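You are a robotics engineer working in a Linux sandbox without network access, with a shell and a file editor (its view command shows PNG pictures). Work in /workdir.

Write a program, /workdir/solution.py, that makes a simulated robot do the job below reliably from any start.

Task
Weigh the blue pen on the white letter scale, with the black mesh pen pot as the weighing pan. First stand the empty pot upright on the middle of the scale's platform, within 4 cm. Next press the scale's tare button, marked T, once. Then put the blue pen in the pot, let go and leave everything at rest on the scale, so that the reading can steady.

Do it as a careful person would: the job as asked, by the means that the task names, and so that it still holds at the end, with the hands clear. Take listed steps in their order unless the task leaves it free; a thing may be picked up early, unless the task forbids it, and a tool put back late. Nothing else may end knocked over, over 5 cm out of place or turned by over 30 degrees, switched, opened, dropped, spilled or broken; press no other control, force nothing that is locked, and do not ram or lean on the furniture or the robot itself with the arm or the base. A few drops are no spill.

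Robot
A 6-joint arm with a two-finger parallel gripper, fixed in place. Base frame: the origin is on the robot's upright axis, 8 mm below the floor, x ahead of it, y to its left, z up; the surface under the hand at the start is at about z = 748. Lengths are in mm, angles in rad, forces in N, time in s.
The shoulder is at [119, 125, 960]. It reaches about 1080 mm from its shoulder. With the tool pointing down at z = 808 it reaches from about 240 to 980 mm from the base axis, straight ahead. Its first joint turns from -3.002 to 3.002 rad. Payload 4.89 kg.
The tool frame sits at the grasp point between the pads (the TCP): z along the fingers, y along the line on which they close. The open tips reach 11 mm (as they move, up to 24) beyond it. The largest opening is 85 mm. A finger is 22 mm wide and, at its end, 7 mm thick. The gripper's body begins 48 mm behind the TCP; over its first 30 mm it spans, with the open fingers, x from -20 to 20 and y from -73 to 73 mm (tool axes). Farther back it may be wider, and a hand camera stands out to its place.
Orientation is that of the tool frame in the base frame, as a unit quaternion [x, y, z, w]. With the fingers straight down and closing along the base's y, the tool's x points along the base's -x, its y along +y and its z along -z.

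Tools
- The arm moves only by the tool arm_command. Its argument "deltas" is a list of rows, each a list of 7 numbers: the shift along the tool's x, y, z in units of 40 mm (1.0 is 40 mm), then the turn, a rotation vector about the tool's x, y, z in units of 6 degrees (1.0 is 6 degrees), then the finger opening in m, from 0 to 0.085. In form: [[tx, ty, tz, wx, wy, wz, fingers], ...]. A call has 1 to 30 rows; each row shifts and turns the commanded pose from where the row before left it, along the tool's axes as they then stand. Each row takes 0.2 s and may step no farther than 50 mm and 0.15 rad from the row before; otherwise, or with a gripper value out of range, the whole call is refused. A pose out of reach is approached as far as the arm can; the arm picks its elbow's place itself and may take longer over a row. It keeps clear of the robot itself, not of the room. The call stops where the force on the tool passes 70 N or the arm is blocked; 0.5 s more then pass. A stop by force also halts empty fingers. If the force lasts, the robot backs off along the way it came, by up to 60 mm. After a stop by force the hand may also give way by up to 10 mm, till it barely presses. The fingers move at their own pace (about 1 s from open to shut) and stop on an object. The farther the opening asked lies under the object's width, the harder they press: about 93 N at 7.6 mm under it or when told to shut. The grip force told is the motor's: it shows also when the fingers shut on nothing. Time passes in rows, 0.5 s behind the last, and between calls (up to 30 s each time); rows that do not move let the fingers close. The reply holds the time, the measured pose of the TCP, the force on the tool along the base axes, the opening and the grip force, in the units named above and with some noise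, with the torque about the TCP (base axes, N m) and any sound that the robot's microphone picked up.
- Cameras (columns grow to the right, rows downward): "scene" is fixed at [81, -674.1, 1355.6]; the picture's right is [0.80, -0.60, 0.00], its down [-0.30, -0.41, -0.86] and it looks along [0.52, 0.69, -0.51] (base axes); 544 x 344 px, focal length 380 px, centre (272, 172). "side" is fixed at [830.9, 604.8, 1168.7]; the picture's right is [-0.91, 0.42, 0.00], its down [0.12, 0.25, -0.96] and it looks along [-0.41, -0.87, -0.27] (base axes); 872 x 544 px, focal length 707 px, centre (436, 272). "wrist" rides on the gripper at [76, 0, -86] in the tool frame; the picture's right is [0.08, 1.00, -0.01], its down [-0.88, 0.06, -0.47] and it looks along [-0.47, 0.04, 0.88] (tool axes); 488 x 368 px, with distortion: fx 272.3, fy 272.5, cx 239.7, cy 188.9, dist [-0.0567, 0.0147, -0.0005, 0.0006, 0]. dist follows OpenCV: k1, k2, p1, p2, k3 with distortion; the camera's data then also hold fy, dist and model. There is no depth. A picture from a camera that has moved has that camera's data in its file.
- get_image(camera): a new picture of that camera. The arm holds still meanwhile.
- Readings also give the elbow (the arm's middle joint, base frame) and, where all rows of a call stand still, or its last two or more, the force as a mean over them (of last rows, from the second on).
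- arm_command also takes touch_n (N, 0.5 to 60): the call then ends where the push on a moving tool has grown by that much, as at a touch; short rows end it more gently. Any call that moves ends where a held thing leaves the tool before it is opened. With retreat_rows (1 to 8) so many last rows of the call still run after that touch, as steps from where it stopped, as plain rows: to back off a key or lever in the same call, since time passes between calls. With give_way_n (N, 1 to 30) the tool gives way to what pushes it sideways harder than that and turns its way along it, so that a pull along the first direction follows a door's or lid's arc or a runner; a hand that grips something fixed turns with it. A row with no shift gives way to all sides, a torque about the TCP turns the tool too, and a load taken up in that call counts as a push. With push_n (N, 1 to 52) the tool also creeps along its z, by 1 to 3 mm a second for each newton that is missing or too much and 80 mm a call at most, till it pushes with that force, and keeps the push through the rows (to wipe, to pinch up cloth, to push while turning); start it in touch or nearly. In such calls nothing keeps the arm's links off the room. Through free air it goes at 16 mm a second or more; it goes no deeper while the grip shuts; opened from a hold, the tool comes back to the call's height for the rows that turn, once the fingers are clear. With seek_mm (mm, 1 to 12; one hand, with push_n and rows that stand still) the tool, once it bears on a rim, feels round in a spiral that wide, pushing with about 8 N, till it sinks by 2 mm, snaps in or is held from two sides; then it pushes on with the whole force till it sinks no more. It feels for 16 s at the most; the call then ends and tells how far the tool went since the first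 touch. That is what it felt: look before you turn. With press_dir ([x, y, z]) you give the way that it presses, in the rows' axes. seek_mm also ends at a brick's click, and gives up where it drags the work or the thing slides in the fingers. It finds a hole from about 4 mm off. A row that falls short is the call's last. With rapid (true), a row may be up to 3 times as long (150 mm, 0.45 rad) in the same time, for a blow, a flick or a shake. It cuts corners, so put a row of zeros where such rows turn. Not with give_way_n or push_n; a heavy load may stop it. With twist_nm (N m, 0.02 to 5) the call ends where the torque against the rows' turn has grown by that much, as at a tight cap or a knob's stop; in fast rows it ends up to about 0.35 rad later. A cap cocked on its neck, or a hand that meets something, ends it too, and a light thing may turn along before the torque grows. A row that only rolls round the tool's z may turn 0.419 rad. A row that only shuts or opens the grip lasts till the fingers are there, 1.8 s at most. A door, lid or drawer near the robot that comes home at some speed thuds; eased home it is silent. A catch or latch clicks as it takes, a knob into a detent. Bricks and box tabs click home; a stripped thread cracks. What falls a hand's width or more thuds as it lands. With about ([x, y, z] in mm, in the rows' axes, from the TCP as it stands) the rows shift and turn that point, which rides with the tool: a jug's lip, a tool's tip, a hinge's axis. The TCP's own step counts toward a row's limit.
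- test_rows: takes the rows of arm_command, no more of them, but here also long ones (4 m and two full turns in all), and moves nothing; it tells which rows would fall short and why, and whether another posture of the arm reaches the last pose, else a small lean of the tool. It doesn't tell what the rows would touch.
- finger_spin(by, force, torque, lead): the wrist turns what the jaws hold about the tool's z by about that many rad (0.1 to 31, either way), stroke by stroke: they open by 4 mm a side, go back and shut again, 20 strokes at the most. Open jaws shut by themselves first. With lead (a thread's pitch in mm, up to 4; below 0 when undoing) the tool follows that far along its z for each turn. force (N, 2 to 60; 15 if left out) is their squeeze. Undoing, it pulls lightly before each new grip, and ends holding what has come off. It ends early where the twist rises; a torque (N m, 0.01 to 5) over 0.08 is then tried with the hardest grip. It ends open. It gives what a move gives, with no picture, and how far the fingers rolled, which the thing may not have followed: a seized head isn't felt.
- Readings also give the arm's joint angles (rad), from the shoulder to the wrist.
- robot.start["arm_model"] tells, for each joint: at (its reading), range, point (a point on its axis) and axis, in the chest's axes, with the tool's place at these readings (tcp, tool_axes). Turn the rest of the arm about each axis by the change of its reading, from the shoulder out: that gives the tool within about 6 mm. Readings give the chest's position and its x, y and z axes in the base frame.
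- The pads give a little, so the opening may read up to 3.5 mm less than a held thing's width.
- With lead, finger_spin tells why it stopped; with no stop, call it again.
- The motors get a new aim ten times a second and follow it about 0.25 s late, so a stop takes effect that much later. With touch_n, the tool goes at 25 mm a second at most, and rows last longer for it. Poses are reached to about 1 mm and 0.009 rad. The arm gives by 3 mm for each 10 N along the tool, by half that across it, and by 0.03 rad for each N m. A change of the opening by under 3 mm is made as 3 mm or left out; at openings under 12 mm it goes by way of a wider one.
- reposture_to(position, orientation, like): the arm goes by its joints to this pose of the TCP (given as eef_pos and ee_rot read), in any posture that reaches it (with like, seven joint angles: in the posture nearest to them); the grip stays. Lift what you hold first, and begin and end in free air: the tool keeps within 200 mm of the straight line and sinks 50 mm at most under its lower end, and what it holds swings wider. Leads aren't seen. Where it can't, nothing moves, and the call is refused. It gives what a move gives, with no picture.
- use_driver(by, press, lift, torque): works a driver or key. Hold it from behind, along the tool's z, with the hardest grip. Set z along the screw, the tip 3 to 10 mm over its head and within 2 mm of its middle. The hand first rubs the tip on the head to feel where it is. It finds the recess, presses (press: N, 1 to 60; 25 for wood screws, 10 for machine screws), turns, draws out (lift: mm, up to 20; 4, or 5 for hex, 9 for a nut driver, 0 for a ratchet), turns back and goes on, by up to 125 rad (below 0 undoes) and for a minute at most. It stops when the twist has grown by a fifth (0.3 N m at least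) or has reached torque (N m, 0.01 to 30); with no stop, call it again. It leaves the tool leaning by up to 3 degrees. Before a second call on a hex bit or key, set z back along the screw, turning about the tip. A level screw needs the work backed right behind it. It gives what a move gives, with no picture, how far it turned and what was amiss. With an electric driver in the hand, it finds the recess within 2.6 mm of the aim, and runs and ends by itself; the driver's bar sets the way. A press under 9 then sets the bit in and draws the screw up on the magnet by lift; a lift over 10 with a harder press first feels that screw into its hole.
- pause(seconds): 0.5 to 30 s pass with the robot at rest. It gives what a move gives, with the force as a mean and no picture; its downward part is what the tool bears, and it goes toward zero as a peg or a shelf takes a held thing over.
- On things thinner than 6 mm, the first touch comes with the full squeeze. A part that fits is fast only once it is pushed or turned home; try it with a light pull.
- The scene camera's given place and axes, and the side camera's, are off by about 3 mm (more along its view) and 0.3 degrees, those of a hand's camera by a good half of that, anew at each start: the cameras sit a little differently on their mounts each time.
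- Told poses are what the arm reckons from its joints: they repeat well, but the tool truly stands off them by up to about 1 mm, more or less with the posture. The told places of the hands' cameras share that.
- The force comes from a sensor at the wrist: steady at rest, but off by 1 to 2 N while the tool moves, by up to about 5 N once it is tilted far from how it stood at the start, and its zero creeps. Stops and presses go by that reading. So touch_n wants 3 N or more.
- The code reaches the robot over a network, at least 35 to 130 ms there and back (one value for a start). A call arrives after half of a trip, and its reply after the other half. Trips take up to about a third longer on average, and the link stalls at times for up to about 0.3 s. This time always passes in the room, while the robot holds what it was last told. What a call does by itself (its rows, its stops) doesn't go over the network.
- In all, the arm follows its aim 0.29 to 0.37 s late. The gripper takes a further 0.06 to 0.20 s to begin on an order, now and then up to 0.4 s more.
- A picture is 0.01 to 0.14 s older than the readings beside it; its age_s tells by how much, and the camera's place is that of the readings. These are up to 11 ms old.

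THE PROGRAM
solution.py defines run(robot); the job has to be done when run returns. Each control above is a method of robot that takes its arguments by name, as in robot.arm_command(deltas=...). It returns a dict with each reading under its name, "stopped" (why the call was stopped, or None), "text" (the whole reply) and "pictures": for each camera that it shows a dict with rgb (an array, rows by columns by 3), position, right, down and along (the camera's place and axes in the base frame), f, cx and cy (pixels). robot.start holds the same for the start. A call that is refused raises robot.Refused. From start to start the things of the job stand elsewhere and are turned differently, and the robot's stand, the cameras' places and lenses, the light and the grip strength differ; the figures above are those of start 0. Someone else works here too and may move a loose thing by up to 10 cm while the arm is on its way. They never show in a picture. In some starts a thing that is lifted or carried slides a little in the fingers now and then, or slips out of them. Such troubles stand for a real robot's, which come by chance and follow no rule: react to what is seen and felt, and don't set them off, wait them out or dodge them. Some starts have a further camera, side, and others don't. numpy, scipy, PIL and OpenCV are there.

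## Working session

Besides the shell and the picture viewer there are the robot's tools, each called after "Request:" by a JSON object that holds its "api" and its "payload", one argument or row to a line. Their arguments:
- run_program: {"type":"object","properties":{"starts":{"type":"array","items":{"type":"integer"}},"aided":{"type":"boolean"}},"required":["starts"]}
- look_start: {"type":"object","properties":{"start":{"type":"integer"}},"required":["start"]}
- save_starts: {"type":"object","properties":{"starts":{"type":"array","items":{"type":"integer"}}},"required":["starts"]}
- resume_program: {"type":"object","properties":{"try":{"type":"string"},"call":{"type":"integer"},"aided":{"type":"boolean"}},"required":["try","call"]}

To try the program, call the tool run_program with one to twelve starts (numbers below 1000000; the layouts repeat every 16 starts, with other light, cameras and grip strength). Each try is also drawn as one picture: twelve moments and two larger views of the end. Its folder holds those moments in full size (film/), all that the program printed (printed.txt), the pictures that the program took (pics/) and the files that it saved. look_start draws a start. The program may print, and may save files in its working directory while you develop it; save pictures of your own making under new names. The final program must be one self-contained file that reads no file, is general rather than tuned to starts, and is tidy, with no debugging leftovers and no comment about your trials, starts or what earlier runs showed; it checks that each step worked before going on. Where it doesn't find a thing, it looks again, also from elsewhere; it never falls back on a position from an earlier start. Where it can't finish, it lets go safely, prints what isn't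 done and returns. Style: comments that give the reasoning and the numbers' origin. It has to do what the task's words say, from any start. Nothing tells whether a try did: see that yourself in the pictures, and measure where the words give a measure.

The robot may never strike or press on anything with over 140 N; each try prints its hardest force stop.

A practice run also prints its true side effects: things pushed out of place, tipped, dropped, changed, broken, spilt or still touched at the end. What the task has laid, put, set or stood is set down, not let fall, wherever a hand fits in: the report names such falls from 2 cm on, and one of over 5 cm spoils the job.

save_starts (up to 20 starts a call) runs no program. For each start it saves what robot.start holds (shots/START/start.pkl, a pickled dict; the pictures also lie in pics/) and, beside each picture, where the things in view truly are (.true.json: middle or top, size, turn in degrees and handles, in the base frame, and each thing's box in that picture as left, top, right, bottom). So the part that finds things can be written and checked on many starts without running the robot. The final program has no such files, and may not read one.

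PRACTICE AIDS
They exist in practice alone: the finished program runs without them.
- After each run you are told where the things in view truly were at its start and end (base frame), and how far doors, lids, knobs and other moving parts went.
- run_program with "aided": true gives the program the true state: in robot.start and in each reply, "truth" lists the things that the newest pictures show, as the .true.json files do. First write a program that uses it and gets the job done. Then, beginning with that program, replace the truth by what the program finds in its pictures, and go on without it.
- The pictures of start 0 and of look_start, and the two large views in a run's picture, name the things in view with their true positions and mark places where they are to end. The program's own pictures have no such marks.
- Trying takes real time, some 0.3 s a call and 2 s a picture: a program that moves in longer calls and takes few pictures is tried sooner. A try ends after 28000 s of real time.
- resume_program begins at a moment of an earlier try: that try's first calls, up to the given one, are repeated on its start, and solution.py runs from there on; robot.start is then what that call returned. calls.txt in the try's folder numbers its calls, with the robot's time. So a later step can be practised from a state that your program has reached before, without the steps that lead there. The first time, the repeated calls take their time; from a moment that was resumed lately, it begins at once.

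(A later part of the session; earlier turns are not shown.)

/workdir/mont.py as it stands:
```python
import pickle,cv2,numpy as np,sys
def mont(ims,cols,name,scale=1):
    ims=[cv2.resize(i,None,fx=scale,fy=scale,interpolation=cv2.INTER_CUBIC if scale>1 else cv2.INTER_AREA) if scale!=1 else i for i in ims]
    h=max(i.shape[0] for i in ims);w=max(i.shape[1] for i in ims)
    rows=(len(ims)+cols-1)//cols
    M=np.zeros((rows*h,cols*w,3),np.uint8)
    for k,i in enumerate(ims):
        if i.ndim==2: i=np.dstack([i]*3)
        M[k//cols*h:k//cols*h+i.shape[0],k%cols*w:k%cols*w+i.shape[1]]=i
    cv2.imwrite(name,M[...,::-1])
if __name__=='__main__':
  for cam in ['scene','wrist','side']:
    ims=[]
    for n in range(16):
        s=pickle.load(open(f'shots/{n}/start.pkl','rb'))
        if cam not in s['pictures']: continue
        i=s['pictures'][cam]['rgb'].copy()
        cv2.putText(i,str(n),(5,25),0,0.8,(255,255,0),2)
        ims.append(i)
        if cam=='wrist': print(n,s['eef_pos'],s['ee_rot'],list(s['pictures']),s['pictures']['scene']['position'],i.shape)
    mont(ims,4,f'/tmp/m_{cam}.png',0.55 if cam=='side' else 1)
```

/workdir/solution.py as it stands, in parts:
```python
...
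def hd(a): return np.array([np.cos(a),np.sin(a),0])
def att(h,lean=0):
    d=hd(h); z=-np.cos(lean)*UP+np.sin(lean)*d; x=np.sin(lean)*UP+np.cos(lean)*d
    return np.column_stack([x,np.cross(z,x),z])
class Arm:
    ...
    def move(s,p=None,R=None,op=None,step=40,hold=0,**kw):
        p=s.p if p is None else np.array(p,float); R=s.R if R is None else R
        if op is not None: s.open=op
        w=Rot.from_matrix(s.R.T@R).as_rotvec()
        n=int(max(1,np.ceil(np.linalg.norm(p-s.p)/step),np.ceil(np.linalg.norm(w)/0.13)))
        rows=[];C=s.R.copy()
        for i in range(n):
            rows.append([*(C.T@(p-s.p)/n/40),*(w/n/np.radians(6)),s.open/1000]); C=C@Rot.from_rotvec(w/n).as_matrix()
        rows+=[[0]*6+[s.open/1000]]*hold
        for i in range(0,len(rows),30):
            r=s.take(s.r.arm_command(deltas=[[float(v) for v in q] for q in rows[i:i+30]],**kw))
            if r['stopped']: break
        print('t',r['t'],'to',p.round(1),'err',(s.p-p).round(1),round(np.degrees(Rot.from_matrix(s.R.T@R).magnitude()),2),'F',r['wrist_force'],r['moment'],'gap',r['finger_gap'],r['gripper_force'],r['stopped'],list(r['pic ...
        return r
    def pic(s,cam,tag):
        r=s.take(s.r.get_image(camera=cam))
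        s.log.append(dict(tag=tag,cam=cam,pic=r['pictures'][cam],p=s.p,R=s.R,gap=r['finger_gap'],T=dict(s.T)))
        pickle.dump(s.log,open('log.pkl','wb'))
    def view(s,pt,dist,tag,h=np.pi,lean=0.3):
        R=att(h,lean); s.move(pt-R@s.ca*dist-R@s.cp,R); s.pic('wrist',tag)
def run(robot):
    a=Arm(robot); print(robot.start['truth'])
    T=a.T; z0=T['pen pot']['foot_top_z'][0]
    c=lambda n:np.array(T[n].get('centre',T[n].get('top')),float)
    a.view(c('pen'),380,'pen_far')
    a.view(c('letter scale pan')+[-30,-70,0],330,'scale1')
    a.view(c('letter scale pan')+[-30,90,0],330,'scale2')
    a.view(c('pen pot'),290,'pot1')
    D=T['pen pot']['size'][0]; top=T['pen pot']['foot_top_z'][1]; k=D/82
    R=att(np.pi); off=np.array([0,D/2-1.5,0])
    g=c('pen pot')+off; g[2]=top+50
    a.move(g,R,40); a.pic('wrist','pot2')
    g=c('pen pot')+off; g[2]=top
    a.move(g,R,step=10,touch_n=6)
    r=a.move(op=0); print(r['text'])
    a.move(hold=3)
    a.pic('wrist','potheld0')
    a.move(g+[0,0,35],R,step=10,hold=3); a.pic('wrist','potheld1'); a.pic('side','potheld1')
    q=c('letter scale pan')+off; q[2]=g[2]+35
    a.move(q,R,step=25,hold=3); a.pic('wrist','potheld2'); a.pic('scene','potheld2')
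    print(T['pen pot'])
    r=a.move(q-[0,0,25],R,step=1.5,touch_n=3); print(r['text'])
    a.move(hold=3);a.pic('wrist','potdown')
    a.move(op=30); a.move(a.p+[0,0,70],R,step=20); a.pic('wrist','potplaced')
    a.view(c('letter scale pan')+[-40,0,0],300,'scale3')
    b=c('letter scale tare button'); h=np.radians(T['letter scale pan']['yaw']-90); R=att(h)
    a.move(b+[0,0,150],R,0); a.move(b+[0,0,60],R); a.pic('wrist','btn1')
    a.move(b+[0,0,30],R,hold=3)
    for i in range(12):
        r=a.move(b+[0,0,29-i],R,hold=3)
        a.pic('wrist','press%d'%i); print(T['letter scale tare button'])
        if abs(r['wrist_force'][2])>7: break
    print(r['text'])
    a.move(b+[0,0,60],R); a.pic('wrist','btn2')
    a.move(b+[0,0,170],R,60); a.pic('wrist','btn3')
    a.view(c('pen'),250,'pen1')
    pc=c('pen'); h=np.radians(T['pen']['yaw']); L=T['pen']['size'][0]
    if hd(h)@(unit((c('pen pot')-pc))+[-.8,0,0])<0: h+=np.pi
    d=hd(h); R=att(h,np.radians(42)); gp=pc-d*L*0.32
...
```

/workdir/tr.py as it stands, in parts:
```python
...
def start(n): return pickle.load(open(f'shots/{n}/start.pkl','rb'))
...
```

Request:
{"api": "run_program", "payload": {
  "starts": [0],
  "aided": true
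}}

```text
start 0: the program crashed; ended at 2 s after 2 calls; force stops 0; side effects: none; picture: runs/002_start0/film.png
truly, at the start (base frame, mm): pen pot middle [625.0, 89.0, 799.0], turned -83.0 degrees; letter scale pan top [696.0, -148.0, 767.0], turned -95.0 degrees; letter scale tare button middle [585.0, -195.0, 768.0], slid to -0.0 (shut 0.0, open 2.0); pen middle [480.0, -307.0, 753.0], turned 27.0 degrees; letter scale middle [678.0, -146.0, 758.0], turned -95.0 degrees; black key middle [873.0, 187.0, 895.0], turned -1.0 degrees
truly, at the end (base frame, mm): pen pot middle [625.0, 89.0, 799.0], turned -83.0 degrees; letter scale pan top [696.0, -148.0, 767.0], turned -95.0 degrees; letter scale tare button middle [585.0, -195.0, 768.0], slid to -0.0 (shut 0.0, open 2.0); pen middle [480.0, -307.0, 753.0], turned 27.0 degrees; pencil middle [500.0, -529.0, 752.0], turned -135.0 degrees; letter scale middle [678.0, -146.0, 758.0], turned -95.0 degrees; ink pad middle [741.0, -447.0, 756.0], turned -79.0 degrees; pink envelope middle [665.0, -578.0, 749.0], turned -3.0 degrees
truly, parts that move: letter scale tare button slides from 0 (shut) to 2 (open) mm: -0 at the start, -0 to -0 on the way, -0 at the end
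[{'name': 'pen pot', 'centre': [625.0, 89.0, 799.0], 'size': [82.0, 82.0, 101.0], 'yaw': -83.0, 'tilt': 0, 'foot_top_z': [748.0, 849.0]}, {'name': 'letter scale pan', 'top': [696.0, -148.0, 767.0], 'size': [150.0, 144.0], 'yaw': -95.0}, {'name': 'letter scale tare button', 'centre': [585.0, -195.0, 768.0], 'handles': [[585.0, -195.0, 769.0]], 'moves': 'slides', 'axis': [0.0, 0.0, -1.0], 'now': -0.0, 'shut_open': [0.0, 2.0]}, {'name': 'pen', 'centre': [480.0, -307.0, 753.0], 'size': [146.0, 13.0, 10.0], 'yaw': 27.0, 'tilt': 0, 'foot_top_z': [748.0, 759.0]}, {'name': 'letter scale', 'centre': [678.0, -146.0, 758.0], 'size': [175.0, 226.0, 19.0], 'yaw': -95.0, 'tilt': 0, 'foot_top_z': [748.0, 767.0]}, {'name': 'black key', 'centre': [873.0, 187.0, 895.0], 'size': [41.0, 24.0, 6.0], 'yaw': -1.0, 'tilt': 2, 'foot_top_z': [891.0, 899.0]}]
t 2.1 to [ 457.4 -322.6 1020. ] err [-0.1 -0.6  0.2] 0.35 F [0.2, -0.5, 0.1] [0.07, 0.04, -0.05] gap 85.3 0.0 None [] None
Traceback (most recent call last):
  File "solution.py", line 42, in run
    a.view(c('pen'),380,'pen_far')
    ~~~~~~^^^^^^^^^^^^^^^^^^^^^^^^
  File "solution.py", line 37, in view
    R=att(h,lean); s.move(pt-R@s.ca*dist-R@s.cp,R); s.pic('wrist',tag)
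                                                    ~~~~~^^^^^^^^^^^^^
  File "solution.py", line 33, in pic
    r=s.take(s.r.get_image(camera=cam))
  File "solution.py", line 15, in take
    s.last=r; s.p=np.array(r['eef_pos']); s.R=Rot.from_quat(r['ee_rot']).as_matrix()
                           ~^^^^^^^^^^^
KeyError: 'eef_pos'
```

```bash
cd /workdir; python3 - <<'E'
s=open('solution.py').read()
s=s.replace("        s.last=r; s.p=","        if 'eef_pos' in r: s.last=r; s.p=").replace("; print(robot.start['truth'])","")
s=s.replace("print(T['letter scale tare button'])","print(T['letter scale tare button']['now'])")
open('solution.py','w').write(s)
E
```

```text
(no output)
```

Request:
{"api": "run_program", "payload": {
  "starts": [0],
  "aided": true
}}

```text
start 0: the program crashed; ended at 2 s after 2 calls; force stops 0; side effects: none; picture: runs/003_start0/film.png
truly, at the start (base frame, mm): pen pot middle [625.0, 89.0, 799.0], turned -83.0 degrees; letter scale pan top [696.0, -148.0, 767.0], turned -95.0 degrees; letter scale tare button middle [585.0, -195.0, 768.0], slid to -0.0 (shut 0.0, open 2.0); pen middle [480.0, -307.0, 753.0], turned 27.0 degrees; letter scale middle [678.0, -146.0, 758.0], turned -95.0 degrees; black key middle [873.0, 187.0, 895.0], turned -1.0 degrees
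truly, at the end (base frame, mm): pen pot middle [625.0, 89.0, 799.0], turned -83.0 degrees; letter scale pan top [696.0, -148.0, 767.0], turned -95.0 degrees; letter scale tare button middle [585.0, -195.0, 768.0], slid to -0.0 (shut 0.0, open 2.0); pen middle [480.0, -307.0, 753.0], turned 27.0 degrees; pencil middle [500.0, -529.0, 752.0], turned -135.0 degrees; letter scale middle [678.0, -146.0, 758.0], turned -95.0 degrees; ink pad middle [741.0, -447.0, 756.0], turned -79.0 degrees; pink envelope middle [665.0, -578.0, 749.0], turned -3.0 degrees
truly, parts that move: letter scale tare button slides from 0 (shut) to 2 (open) mm: -0 at the start, -0 to -0 on the way, -0 at the end
t 2.1 to [ 457.4 -322.6 1020. ] err [-0.1 -0.7  0. ] 0.35 F [0.1, -0.3, 0.1] [0.03, 0.03, -0.04] gap 85.3 0.0 None [] None
Traceback (most recent call last):
  File "solution.py", line 42, in run
    a.view(c('pen'),380,'pen_far')
    ~~~~~~^^^^^^^^^^^^^^^^^^^^^^^^
  File "solution.py", line 37, in view
    R=att(h,lean); s.move(pt-R@s.ca*dist-R@s.cp,R); s.pic('wrist',tag)
                                                    ~~~~~^^^^^^^^^^^^^
  File "solution.py", line 34, in pic
    s.log.append(dict(tag=tag,cam=cam,pic=r['pictures'][cam],p=s.p,R=s.R,gap=r['finger_gap'],T=dict(s.T)))
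                                                                             ~^^^^^^^^^^^^^^
KeyError: 'finger_gap'
```

```bash
cd /workdir; sed -i "s/gap=r\['finger_gap'\],T=/gap=s.last['finger_gap'],T=/" solution.py; grep -n "gap=" solution.py
```

```text
34:        s.log.append(dict(tag=tag,cam=cam,pic=r['pictures'][cam],p=s.p,R=s.R,gap=s.last['finger_gap'],T=dict(s.T)))
```

Request:
{"api": "run_program", "payload": {
  "starts": [0],
  "aided": true
}}

```text
start 0: the program ran to its end; ended at 91 s after 84 calls; force stops 0; side effects: none; picture: runs/004_start0/film.png
truly, at the start (base frame, mm): pen pot middle [625.0, 89.0, 799.0], turned -83.0 degrees; letter scale pan top [696.0, -148.0, 767.0], turned -95.0 degrees; letter scale tare button middle [585.0, -195.0, 768.0], slid to -0.0 (shut 0.0, open 2.0); pen middle [480.0, -307.0, 753.0], turned 27.0 degrees; letter scale middle [678.0, -146.0, 758.0], turned -95.0 degrees; black key middle [873.0, 187.0, 895.0], turned -1.0 degrees
truly, at the end (base frame, mm): pen pot middle [696.0, -146.0, 817.0], turned -82.0 degrees; letter scale pan top [696.0, -148.0, 767.0], turned -95.0 degrees; letter scale tare button middle [585.0, -195.0, 768.0], slid to -0.0 (shut 0.0, open 2.0); pen middle [547.0, -129.0, 767.0], turned 165.0 degrees; letter scale middle [678.0, -146.0, 758.0], turned -95.0 degrees; rubber stamp middle [899.0, -336.0, 788.0], turned -120.0 degrees; ink pad middle [741.0, -447.0, 756.0], turned -79.0 degrees; black key middle [873.0, 187.0, 895.0], turned -1.0 degrees
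truly, parts that move: letter scale tare button slides from 0 (shut) to 2 (open) mm: -0 at the start, -0 to 2.1 on the way, -0 at the end; letterbox door turns from 0 (shut) to 112 (open) degrees: 0 at the start, 0 to 0 on the way, 0 at the end; letterbox lock turns from 0 (shut) to 90 (open) degrees: 0 at the start, 0 to 0 on the way, 0 at the end
5  775.7] err [-0.2  0.1  0.2] 0.44 F [0.9, 4.1, 0.0] [-0.43, 0.09, -0.27] gap 22.0 0.1 None [] None
t 69.0 to [ 431.3 -332.4  775.9] err [ 0.   0.  -0.1] 0.0 F [0.8, 4.2, -0.3] [-0.42, 0.05, -0.28] gap 10.4 92.5 None [] None
t 70.5 to [ 431.3 -332.4  775.8] err [ 0.  -0.1  0. ] 0.0 F [0.7, 4.0, -0.3] [-0.43, 0.05, -0.26] gap 10.4 93.0 None [] None
t 71.8 to [ 431.3 -332.5  805.8] err [0.  0.4 0.1] 0.27 F [0.7, 3.9, -1.2] [-0.38, -0.04, -0.27] gap 9.9 18.7 None [] None
{'name': 'pen', 'centre': [479.0, -309.0, 772.0], 'size': [146.0, 13.0, 10.0], 'yaw': 27.0, 'tilt': 40, 'foot_top_z': [743.0, 801.0]}
t 73.6 to [ 431.3 -332.1  955.9] err [-0.3 -0.1 -0.4] 0.24 F [0.8, 4.5, -0.8] [-0.45, 0.02, -0.3] gap 9.9 92.5 None [] None
t 78.8 to [ 431.  -332.2 1038. ] err [ 0.6  0.1 -0.1] 0.27 F [-0.7, 2.8, -0.6] [-0.33, -0.11, -0.15] gap 9.9 92.5 None [] None
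{'name': 'pen', 'centre': [452.0, -331.0, 977.0], 'size': [146.0, 13.0, 10.0], 'yaw': 0.0, 'tilt': 94, 'foot_top_z': [903.0, 1050.0]}
t 82.0 to [ 710.3 -146.  1015.9] err [-0.4  0.8  0.8] 0.31 F [-0.6, 3.0, -0.9] [-0.36, -0.14, -0.18] gap 9.9 92.0 None [] None
{'name': 'pen', 'centre': [730.0, -144.0, 956.0], 'size': [146.0, 13.0, 10.0], 'yaw': 1.0, 'tilt': 94, 'foot_top_z': [882.0, 1029.0]}
t 84.0 to [ 695.3 -146.   914.9] err [11.6  0.6 86.4] 0.31 F [-1.0, 3.3, 0.6] [-0.4, -0.08, -0.2] gap 9.9 92.7 stopped in row 3: the force on the tool changed by as much as was asked; the commanded pose now lies on the row's line, as far along as the tool got [] None
t 85.3 to [ 695.3 -146.   891.9] err [ 11.3   0.7 109.4] 0.31 F [-0.6, 2.9, 0.5] [-0.39, -0.03, -0.19] gap 9.9 93.0 stopped in row 4: the force on the tool changed by as much as was asked; the commanded pose now lies on the row's line, as far along as the tool got [] None
tip [ 687.92699705 -145.16547678  873.30200558] [767.0, 868.0]
{'name': 'pen', 'centre': [727.0, -144.0, 940.0], 'size': [146.0, 13.0, 10.0], 'yaw': 1.0, 'tilt': 94, 'foot_top_z': [867.0, 1014.0]}
t 86.9 to [ 706.6 -145.3 1001.3] err [ 0.8 -0.6  0. ] 0.0 F [-0.2, 3.2, -1.0] [-0.41, -0.12, -0.21] gap 29.6 0.1 None [] None
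t 88.8 to [ 677.4 -145.9 1073.3] err [-0.3  0.5 -0.1] 0.0 F [-0.4, 2.9, -0.5] [-0.36, -0.1, -0.19] gap 29.6 0.2 None [] None
{'name': 'pen', 'centre': [547.0, -129.0, 767.0], 'size': [146.0, 13.0, 10.0], 'yaw': 165.0, 'tilt': 36, 'foot_top_z': [741.0, 792.0]}
t 91.0 to [ 649.  -162.2 1004.5] err [0.3 0.3 0.9] 0.3 F [-0.6, -1.0, 0.0] [0.13, -0.07, -0.07] gap 29.6 0.4 None [] None
```

```bash
cd /workdir; ls runs/004_start0; grep -v "^chest\|^elbow\|^ee_rot\|^moment\|^wrist_f\|^eef" runs/004_start0/printed.txt | cut -c1-170 | sed 's/None \[\] None//' | head -82
```

```text
calls.txt
film
film.png
log.pkl
pics
printed.txt
solution.py
t 2.1 to [ 457.4 -322.6 1020. ] err [-0.1 -0.7  0. ] 0.35 F [0.1, -0.3, 0.1] [0.03, 0.03, -0.04] gap 85.3 0.0 
t 4.3 to [ 652.7 -231.4  984.9] err [ 0.2  0.4 -1.2] 0.5 F [-1.1, -0.9, 0.6] [0.11, -0.16, -0.07] gap 85.3 0.0 
t 6.1 to [652.7 -71.4 984.9] err [-0.1  0.1  0.3] 0.2 F [-0.4, -2.0, 0.4] [0.26, -0.07, -0.13] gap 85.3 0.0 
t 7.9 to [619.2  77.4 977.6] err [-0.3 -0.1  1. ] 0.2 F [-0.2, -1.7, -0.3] [0.2, -0.01, -0.11] gap 85.3 0.1 
t 9.9 to [625.  128.5 899. ] err [-0.1  0.1  0.5] 0.5 F [-0.4, -0.1, 0.4] [0.01, -0.07, 0.0] gap 40.3 0.0 
t 12.8 to [625.  128.5 849. ] err [-0.3 -0.1  0.1] 0.16 F [0.4, 0.1, 0.7] [-0.01, 0.06, 0.01] gap 40.3 0.2 
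t 14.7 to [624.7 128.4 849.1] err [0. 0. 0.] 0.0 F [0.1, 0.2, 0.5] [-0.03, 0.02, 0.0] gap 5.2 89.8 
t: 14.7
mean force: [0.29, 0.2, 0.45]
finger_gap: 5.2
gripper_force: 89.8
joint angles: [-0.01, 0.408, 0.0, 1.883, 2.293, 1.571, -0.01]
joints allow a turn about the tool's z of: [2.967, -2.967]
t 16.2 to [624.7 128.4 849.1] err [0. 0. 0.] 0.0 F [0.3, 0.2, 0.7] [-0.04, 0.06, 0.01] gap 5.2 90.4 
t 18.5 to [625.  128.5 884. ] err [ 0.  -0.4 -0.3] 0.49 F [0.0, 0.6, -1.3] [-0.04, 0.01, -0.03] gap 5.2 89.5 
t 22.0 to [ 696.  -108.5  884. ] err [0.9 0.7 0. ] 0.49 F [-0.1, 0.6, -1.4] [-0.05, -0.01, -0.02] gap 5.2 90.5 
{'name': 'pen pot', 'centre': [697.0, -146.0, 834.0], 'size': [82.0, 82.0, 101.0], 'yaw': -82.0, 'tilt': 0, 'foot_top_z': [783.0, 885.0]}
t 25.5 to [ 696.  -108.5  859. ] err [0.1 0.7 8.5] 0.28 F [-0.5, 0.4, 0.1] [-0.11, -0.18, 0.01] gap 5.2 90.0 stopped in row 14: the force on the tool changed by as much a
t: 25.5
finger_gap: 5.2
gripper_force: 90.0
joint angles: [-0.375, 0.511, 0.0, 1.658, 2.168, 1.573, -0.377]
joints allow a turn about the tool's z of: [3.316, -2.618]
stopped in row 14: the force on the tool changed by as much as was asked; the commanded pose now lies on the row's line, as far along as the tool got
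t 27.0 to [ 696.1 -107.8  867.5] err [0. 0. 0.] 0.0 F [-0.6, 0.2, 0.3] [-0.06, -0.19, 0.01] gap 5.2 90.6 
t 28.7 to [ 696.1 -107.8  867.5] err [ 0.   0.1 -0.1] 0.11 F [-0.8, 0.4, 0.2] [-0.07, -0.13, 0.0] gap 29.9 0.0 
t 30.2 to [ 696.1 -107.7  937.4] err [0.  0.  0.3] 0.43 F [-0.3, 0.0, -0.8] [0.0, -0.04, -0.02] gap 29.9 0.0 
t 31.6 to [ 648.3 -160.   955.4] err [-0.4 -0.5  0.4] 0.13 F [-0.1, -0.7, -0.3] [0.07, 0.01, -0.06] gap 29.9 0.0 
t 33.0 to [ 585. -195.  918.] err [0.3 0.9 0.4] 0.3 F [-0.3, 1.2, 0.4] [-0.17, -0.03, 0.01] gap 0.0 68.9 
t 34.4 to [ 585. -195.  828.] err [ 0.1  0.  -0.6] 0.28 F [0.0, 0.2, 0.4] [-0.04, 0.0, -0.01] gap 0.0 74.0 
t 36.0 to [ 585. -195.  798.] err [-0.1  0.1  0.4] 0.47 F [-0.2, 0.1, 0.2] [0.0, -0.01, 0.0] gap 0.0 74.0 
t 37.5 to [ 585. -195.  797.] err [-0.2  0.  -0.4] 0.3 F [0.2, 0.3, 0.3] [-0.04, 0.03, 0.0] gap 0.0 74.1 
-0.0
t 39.1 to [ 585. -195.  796.] err [-0.1  0.   0.6] 0.3 F [0.3, 0.4, 0.4] [-0.05, 0.03, -0.01] gap 0.0 74.0 
-0.0
t 40.8 to [ 585. -195.  795.] err [ 0.  -0.1 -0.5] 0.47 F [0.0, -0.2, 0.6] [0.02, -0.01, -0.01] gap 0.0 73.7 
-0.0
t 42.4 to [ 585. -195.  794.] err [ 0.  -0.2  0.6] 0.3 F [0.1, -0.2, -0.1] [0.03, 0.02, -0.01] gap 0.0 73.7 
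-0.0
t 44.0 to [ 585. -195.  793.] err [0.  0.  0.3] 0.3 F [0.1, -0.4, 1.7] [0.06, -0.02, 0.0] gap 0.0 82.4 
0.1
t 45.7 to [ 585. -195.  792.] err [-0.1  0.   0.4] 0.44 F [-0.9, 0.1, 3.2] [0.05, -0.01, 0.0] gap 0.0 82.6 
0.8
t 47.3 to [ 585. -195.  791.] err [0.2 0.  0.8] 0.3 F [-0.7, 1.3, 4.7] [-0.09, -0.02, -0.01] gap 0.0 82.7 
1.3
t 48.9 to [ 585. -195.  790.] err [0.1 0.  1. ] 0.3 F [-2.0, 1.3, 7.6] [-0.02, -0.03, 0.01] gap 0.0 82.4 
2.1
t: 48.9
mean force: [-2.04, 1.18, 7.57]
finger_gap: 0.0
gripper_force: 82.4
joint angles: [-0.595, 0.48, 0.0, 1.977, 2.459, 1.574, -0.504]
joints allow a turn about the tool's z of: [3.491, -2.443]
t 49.9 to [ 585. -195.  828.] err [ 0.  -0.1 -3.2] 0.59 F [0.3, 0.0, -0.3] [-0.01, 0.02, -0.02] gap 0.0 73.5 
t 51.4 to [ 585. -195.  938.] err [-0.7 -0.2  0.7] 0.44 F [0.1, 0.0, -1.0] [0.01, 0.03, -0.01] gap 60.0 0.0 
t 53.2 to [ 481.6 -316.8  892.4] err [-0.3 -0.  -0.9] 0.37 F [0.0, -0.2, 0.0] [0.01, 0.04, -0.02] gap 60.0 0.1 
t 58.2 to [ 431.3 -331.8  904.2] err [0.3 0.2 0.3] 0.21 F [1.0, 4.2, 0.0] [-0.46, 0.08, -0.3] gap 29.9 0.1 
t 59.6 to [ 431.3 -331.8  814.2] err [-0.1  0.1  0.1] 0.33 F [0.9, 3.3, 0.3] [-0.37, 0.12, -0.21] gap 29.9 0.2 
t 61.2 to [ 431.3 -331.8  782.2] err [ 0.5  0.1 -0.2] 0.29 F [0.7, 4.3, 0.8] [-0.5, 0.13, -0.31] gap 22.0 0.4 
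t 64.0 to [ 431.3 -331.8  766.2] err [ 0.1 -0.7  7.5] 0.29 F [1.0, 4.3, 0.4] [-0.47, 0.13, -0.28] gap 22.0 0.0 stopped in row 11: the force on the tool changed by as much
t 65.5 to [ 431.4 -332.5  773.7] err [0.1 0.  0. ] 0.0 F [0.8, 4.2, 0.2] [-0.45, 0.08, -0.28] gap 22.0 0.1 
t 67.2 to [ 431.5 -332.5  775.7] err [-0.2  0.1  0.2] 0.44 F [0.9, 4.1, 0.0] [-0.43, 0.09, -0.27] gap 22.0 0.1 
t 69.0 to [ 431.3 -332.4  775.9] err [ 0.   0.  -0.1] 0.0 F [0.8, 4.2, -0.3] [-0.42, 0.05, -0.28] gap 10.4 92.5 
t 70.5 to [ 431.3 -332.4  775.8] err [ 0.  -0.1  0. ] 0.0 F [0.7, 4.0, -0.3] [-0.43, 0.05, -0.26] gap 10.4 93.0 
t 71.8 to [ 431.3 -332.5  805.8] err [0.  0.4 0.1] 0.27 F [0.7, 3.9, -1.2] [-0.38, -0.04, -0.27] gap 9.9 18.7 
{'name': 'pen', 'centre': [479.0, -309.0, 772.0], 'size': [146.0, 13.0, 10.0], 'yaw': 27.0, 'tilt': 40, 'foot_top_z': [743.0, 801.0]}
t 73.6 to [ 431.3 -332.1  955.9] err [-0.3 -0.1 -0.4] 0.24 F [0.8, 4.5, -0.8] [-0.45, 0.02, -0.3] gap 9.9 92.5 
t 78.8 to [ 431.  -332.2 1038. ] err [ 0.6  0.1 -0.1] 0.27 F [-0.7, 2.8, -0.6] [-0.33, -0.11, -0.15] gap 9.9 92.5 
{'name': 'pen', 'centre': [452.0, -331.0, 977.0], 'size': [146.0, 13.0, 10.0], 'yaw': 0.0, 'tilt': 94, 'foot_top_z': [903.0, 1050.0]}
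t 82.0 to [ 710.3 -146.  1015.9] err [-0.4  0.8  0.8] 0.31 F [-0.6, 3.0, -0.9] [-0.36, -0.14, -0.18] gap 9.9 92.0 
{'name': 'pen', 'centre': [730.0, -144.0, 956.0], 'size': [146.0, 13.0, 10.0], 'yaw': 1.0, 'tilt': 94, 'foot_top_z': [882.0, 1029.0]}
t 84.0 to [ 695.3 -146.   914.9] err [11.6  0.6 86.4] 0.31 F [-1.0, 3.3, 0.6] [-0.4, -0.08, -0.2] gap 9.9 92.7 stopped in row 3: the force on the tool changed by as much 
t 85.3 to [ 695.3 -146.   891.9] err [ 11.3   0.7 109.4] 0.31 F [-0.6, 2.9, 0.5] [-0.39, -0.03, -0.19] gap 9.9 93.0 stopped in row 4: the force on the tool changed by as 
tip [ 687.92699705 -145.16547678  873.30200558] [767.0, 868.0]
{'name': 'pen', 'centre': [727.0, -144.0, 940.0], 'size': [146.0, 13.0, 10.0], 'yaw': 1.0, 'tilt': 94, 'foot_top_z': [867.0, 1014.0]}
t 86.9 to [ 706.6 -145.3 1001.3] err [ 0.8 -0.6  0. ] 0.0 F [-0.2, 3.2, -1.0] [-0.41, -0.12, -0.21] gap 29.6 0.1 
t 88.8 to [ 677.4 -145.9 1073.3] err [-0.3  0.5 -0.1] 0.0 F [-0.4, 2.9, -0.5] [-0.36, -0.1, -0.19] gap 29.6 0.2 
{'name': 'pen', 'centre': [547.0, -129.0, 767.0], 'size': [146.0, 13.0, 10.0], 'yaw': 165.0, 'tilt': 36, 'foot_top_z': [741.0, 792.0]}
t 91.0 to [ 649.  -162.2 1004.5] err [0.3 0.3 0.9] 0.3 F [-0.6, -1.0, 0.0] [0.13, -0.07, -0.07] gap 29.6 0.4 
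```

```bash
cd /workdir; cat > ml.py <<'E'
import sys,pickle,re
from mont import *
L=pickle.load(open(sys.argv[1]+'/log.pkl','rb'))
pat=sys.argv[2] if len(sys.argv)>2 else '.'
ims=[]
for n,e in enumerate(L):
    if re.search(pat,f"{n}:"+e['tag']+':'+e['cam']):
        i=e['pic']['rgb'].copy()
        if i.shape[1]>488: i=cv2.resize(i,None,fx=488/i.shape[1],fy=488/i.shape[1],interpolation=cv2.INTER_AREA)
        cv2.putText(i,f"{n}:"+e['tag'],(5,22),0,0.7,(255,255,0),2); ims.append(i)
mont(ims,int(sys.argv[3]) if len(sys.argv)>3 else 4,'/tmp/a.png',float(sys.argv[4]) if len(sys.argv)>4 else 1)
E
python3 ml.py runs/004_start0 'pot1|pot2|potheld[12]:w|potdown|potplaced|scale3|btn|press[03]|pen1|pen2|pentouch|penheld|penin:s|end:w' 5 0.8
```

```text
(no output)
```

View /tmp/a.png

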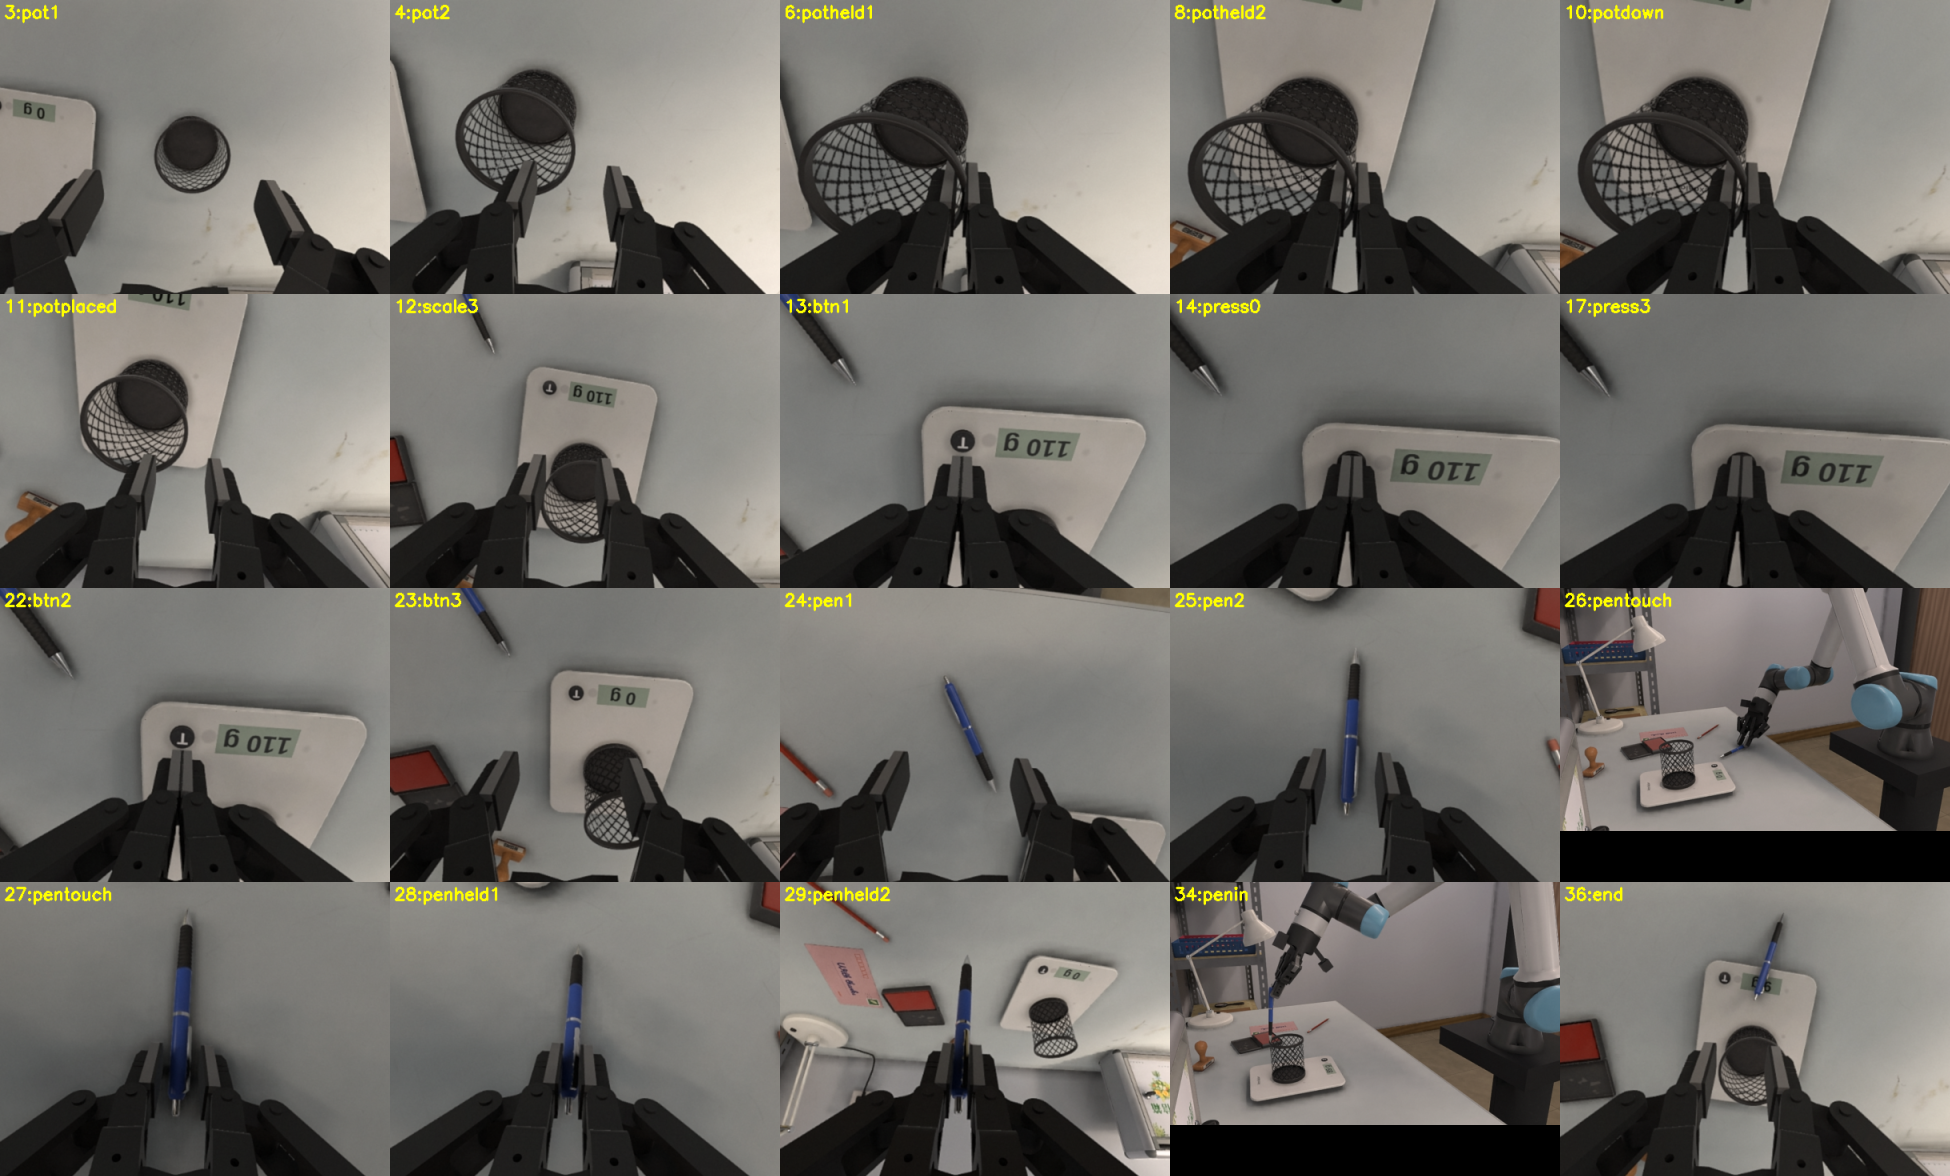

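```bash
cd /workdir; cp solution.py aided1.py; python3 - <<'E'
s=open('aided1.py').read()
s=s[:s.index('def run')].replace("        print('t',r","        if r['stopped'] and 'as was asked' not in r['stopped']: print('t',r")
open('aided_lib.py','w').write(s)
s+='''
def run(robot):
    a=Arm(robot); T=a.T; z0=T['pen pot']['foot_top_z'][0]
    c=lambda n:np.array(T[n].get('centre',T[n].get('top')),float)
    for lean,frac,clear in [(0,.3,1),(15,.3,1),(25,.3,1),(35,.3,.5),(20,.3,2)]:
        a.view(c('pen'),250,'pen1')
        pc=c('pen'); h=np.radians(T['pen']['yaw']); L=T['pen']['size'][0]
        flip=hd(h)[0]>0.5
        if flip: h+=np.pi
        d=hd(h); R=att(h,np.radians(lean)); gp=pc-d*L*frac
        corner=np.array([-11,0,24.]); l=np.radians(lean)
        ov=min(22,4.5/max(np.tan(l),1e-3))
        g=np.array([gp[0],gp[1],z0+1])-d*ov/2-R@corner
        a.move(g+[0,0,100],R,30); a.move(g+[0,0,7],R,22)
        a.move(g-[0,0,8],R,step=1,touch_n=3); zt=a.p[2]
        a.move(a.p+[0,0,clear],R); g=a.p.copy()
        a.move(op=0)
        def rep(tag):
            a.pic('wrist',tag); print(lean,flip,tag,(a.R.T@(c('pen')-a.p)).round(1),T['pen']['tilt'],T['pen']['foot_top_z'],a.last['finger_gap'])
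        print('touch',zt+(R@corner)[2]-z0)
        rep('shut')
        a.move(g+[0,0,150],R,step=20); rep('up')
        a.move(g+[0,0,170],att(h,np.radians(lean-40))); rep('turned')
        a.move(g+[0,0,150],R); a.move(g+[0,0,10],R);  a.move(g,R,step=2,touch_n=4); a.move(op=25); a.move(g+[0,0,100],R)
'''
open('solution.py','w').write(s)
E
```

```text
(no output)
```

Request:
{"api": "run_program", "payload": {
  "starts": [0,14],
  "aided": true
}}

```text
start 0: the program ran to its end; ended at 113 s after 85 calls; force stops 0; side effects: none; picture: runs/005_start0/film.png
truly, at the start (base frame, mm): pen pot middle [625.0, 89.0, 799.0], turned -83.0 degrees; letter scale pan top [696.0, -148.0, 767.0], turned -95.0 degrees; letter scale tare button middle [585.0, -195.0, 768.0], slid to -0.0 (shut 0.0, open 2.0); pen middle [480.0, -307.0, 753.0], turned 27.0 degrees; letter scale middle [678.0, -146.0, 758.0], turned -95.0 degrees; black key middle [873.0, 187.0, 895.0], turned -1.0 degrees
truly, at the end (base frame, mm): pen pot middle [625.0, 89.0, 799.0], turned -83.0 degrees; letter scale pan top [696.0, -148.0, 767.0], turned -95.0 degrees; letter scale tare button middle [585.0, -195.0, 768.0], slid to -0.0 (shut 0.0, open 2.0); pen middle [455.0, -234.0, 754.0], turned 14.0 degrees; letter scale middle [678.0, -146.0, 758.0], turned -95.0 degrees; pencil middle [500.0, -529.0, 752.0], turned -135.0 degrees; ink pad middle [741.0, -447.0, 756.0], turned -79.0 degrees; pink envelope middle [665.0, -578.0, 749.0], turned -3.0 degrees; rubber stamp middle [899.0, -336.0, 788.0], turned -120.0 degrees
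truly, parts that move: letter scale tare button slides from 0 (shut) to 2 (open) mm: -0 at the start, -0 to -0 on the way, -0 at the end
touch 0.39999999999997726
0 True shut [28.7 52.  21.2] 54 [744.0, 761.0] 0.0
0 True up [ 29.   51.9 170.7] 54 [744.0, 761.0] 0.0
0 True turned [145.4  51.4 128.6] 54 [744.0, 761.0] 0.0
touch 0.4707706729345773
15 True shut [40.3 -1.  35.3] 56 [744.0, 761.0] 9.3
t 35.4 to [ 514.3 -236.   925.5] err [ -0.8  -0.3 -63.2] 0.26 F [-0.4, -0.4, -0.6] [0.05, 0.0, -0.04] gap 0.0 57.2 stopped in row 5: the held thing left the tool; the commanded pose is now the measured one [] None
15 True up [ 12.6  -0.3 117.7] 54 [744.0, 761.0] 0.0
15 True turned [121.3  -0.5 157.5] 54 [744.0, 761.0] 0.0
touch 0.499812231972669
25 True shut [34.9 -0.3 40.6] 33 [746.0, 762.0] 9.3
25 True up [34.3 -0.3 39.7] 33 [896.0, 912.0] 9.3
25 True turned [35.1 -0.7 39.8] 50 [845.0, 952.0] 9.3
touch 0.5310101372026566
35 True shut [30.8 -1.1 46.8] 33 [746.0, 762.0] 9.3
35 True up [31.1 -0.3 46.5] 33 [896.0, 911.0] 9.3
35 True turned [31.3 -0.8 46.4] 50 [843.0, 949.0] 9.3
touch 0.48515552455580746
20 True shut [37.3  0.4 38.3] 32 [746.0, 762.0] 9.3
t 102.8 to [ 516.2 -231.3  927. ] err [-0.7  0.9 -2.7] 0.16 F [-0.3, -1.3, -0.8] [0.14, 0.01, -0.09] gap 0.0 59.0 stopped in row 8: the held thing left the tool; the commanded pose is now the measured one [] None
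20 True up [ -3.6  -0.6 180.1] 36 [746.0, 762.0] 0.0
20 True turned [121.2   1.2 162.1] 36 [746.0, 762.0] 0.0

start 14: the program ran to its end; ended at 114 s after 85 calls; force stops 0; side effects: none; picture: runs/005_start14/film.png
truly, at the start (base frame, mm): pen pot middle [603.0, 80.0, 722.0], turned -10.0 degrees; letter scale pan top [678.0, -130.0, 693.0], turned -83.0 degrees; letter scale tare button middle [588.0, -193.0, 694.0], slid to -0.0 (shut 0.0, open 2.0); pen middle [566.0, -353.0, 680.0], turned 144.0 degrees; pencil middle [493.0, -439.0, 679.0], turned -130.0 degrees
truly, at the end (base frame, mm): pen pot middle [603.0, 80.0, 722.0], turned -10.0 degrees; letter scale pan top [678.0, -130.0, 693.0], turned -83.0 degrees; letter scale tare button middle [588.0, -193.0, 694.0], slid to -0.0 (shut 0.0, open 2.0); pen middle [612.0, -418.0, 680.0], turned 145.0 degrees; ink pad middle [792.0, -432.0, 683.0], turned -103.0 degrees; pink envelope middle [703.0, -566.0, 676.0], turned -1.0 degrees; pencil middle [493.0, -439.0, 679.0], turned -130.0 degrees; rubber stamp middle [928.0, -356.0, 712.0], turned -33.0 degrees; top drawer middle [591.0, -618.0, 552.0], slid to 0.0 (shut 0.0, open 356.0); letter scale middle [662.0, -132.0, 684.0], turned -83.0 degrees; desk lamp middle [811.0, -728.0, 875.0], turned -89.0 degrees; desk lamp plug middle [1052.0, -611.0, 825.0], turned -89.0 degrees; desk lamp cord middle [1020.0, -639.0, 709.0]; middle drawer middle [589.0, -618.0, 396.0], slid to 0.0 (shut 0.0, open 356.0)
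truly, parts that move: letter scale tare button slides from 0 (shut) to 2 (open) mm: -0 at the start, -0 to -0 on the way, -0 at the end; top drawer slides from 0 (shut) to 356 (open) mm: 0 at the start, 0 to 0 on the way, 0 at the end; middle drawer slides from 0 (shut) to 356 (open) mm: 0 at the start, 0 to 0 on the way, 0 at the end; desk lamp switch slides from 0 (shut) to 2 (open) mm: -0 at the start, -0 to -0 on the way, -0 at the end
touch -0.2999999999999545
0 False shut [-35.3 -24.9  20.6] 0 [676.0, 685.0] 0.0
0 False up [-35.1 -25.5 170.9] 0 [676.0, 685.0] 0.0
0 False turned [ 94.7 -24.5 169.2] 0 [676.0, 685.0] 0.0
touch -0.22922932706546817
15 False shut [36.9 -0.4 33.3] 0 [676.0, 685.0] 11.5
15 False up [36.6 -0.6 33.4] 0 [826.0, 835.0] 11.5
15 False turned [36.7 -0.2 32.5] 40 [780.0, 873.0] 11.5
touch -0.500187768027331
25 False shut [30.3 -0.  39.9] 0 [676.0, 685.0] 11.5
25 False up [30.5  0.4 39.7] 0 [825.0, 835.0] 11.5
25 False turned [30.7  0.7 39.4] 40 [780.0, 873.0] 11.2
touch -0.46898986279734345
35 False shut [26.8  0.1 45.2] 0 [676.0, 685.0] 11.2
35 False up [27.2 -0.4 45.3] 0 [825.0, 835.0] 11.2
35 False turned [26.7  0.5 44.5] 40 [778.0, 871.0] 11.2
touch -0.31484447544414706
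20 False shut [33.6  0.6 37.8] 0 [676.0, 685.0] 11.5
20 False up [33.8  0.3 37.1] 0 [826.0, 836.0] 11.5
20 False turned [33.7  0.4 37.3] 40 [781.0, 873.0] 11.5
```

```bash
cd /workdir; cat > geo.py <<'E'
import numpy as np,cv2
def project(c,P):
    d=P-c['position']; z=d@c['along']; x=d@c['right']/z; y=d@c['down']/z
    k1,k2,p1,p2,k3=c.get('dist',np.zeros(5)); r2=x*x+y*y; g=1+k1*r2+k2*r2*r2
    return np.stack([c['f']*(x*g+2*p1*x*y+p2*(r2+2*x*x))+c['cx'],c.get('fy',c['f'])*(y*g+p1*(r2+2*y*y)+2*p2*x*y)+c['cy']],-1)
def rect(c,o,u,v,us,vs):
    P=o+us[None,:,None]*u+vs[:,None,None]*v
    m=project(c,P).astype(np.float32)
    return cv2.remap(c['rgb'],m[...,0],m[...,1],cv2.INTER_CUBIC)
E
cat > /tmp/a.py <<'E'
import sys; sys.path.insert(0,'/workdir')
from geo import *; from mont import *
L=pickle.load(open('runs/004_start0/log.pkl','rb'))
hd=lambda a:np.array([np.cos(np.radians(a)),np.sin(np.radians(a)),0])
ims=[]
def grid(i,us,vs,st=10):
    i=(255*(i/255.)**.7).astype(np.uint8)
    for n,u in enumerate(us):
        if abs(u/st-round(u/st))<1e-3: i[:8,n]=255,0,0; i[::12,n]=255,0,0; cv2.putText(i,str(int(round(u))),(n-10,20),0,.33,(255,255,0),1)
    for n,u in enumerate(vs):
        if abs(u/st-round(u/st))<1e-3: i[n,:8]=255,0,0; i[n,::12]=255,0,0; cv2.putText(i,str(int(round(u))),(10,n+4),0,.33,(255,255,0),1)
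    ims.append(i)
us=np.arange(-300,300)/3;vs=np.arange(-390,390)/3
grid(rect(L[1]['pic'],np.array([678,-146.3,767.]),hd(85),hd(-5),us,vs),us,vs)
us=np.arange(-570,330)/6;vs=np.arange(-740,-350)/6
grid(rect(L[13]['pic'],np.array([678,-146.3,767.]),hd(85),hd(-5),us,vs),us,vs)
us=np.arange(-450,450)/5;vs=np.arange(-95,100)/5
for n in (24,25): grid(rect(L[n]['pic'],np.array([480,-307,753.4]),hd(27),hd(-63),us,vs),us,vs)
cv2.imwrite('/tmp/a.png',np.hstack([ims[0],np.vstack(ims[1:])])[...,::-1])
E
python3 /tmp/a.py
```

```text
(no output)
```

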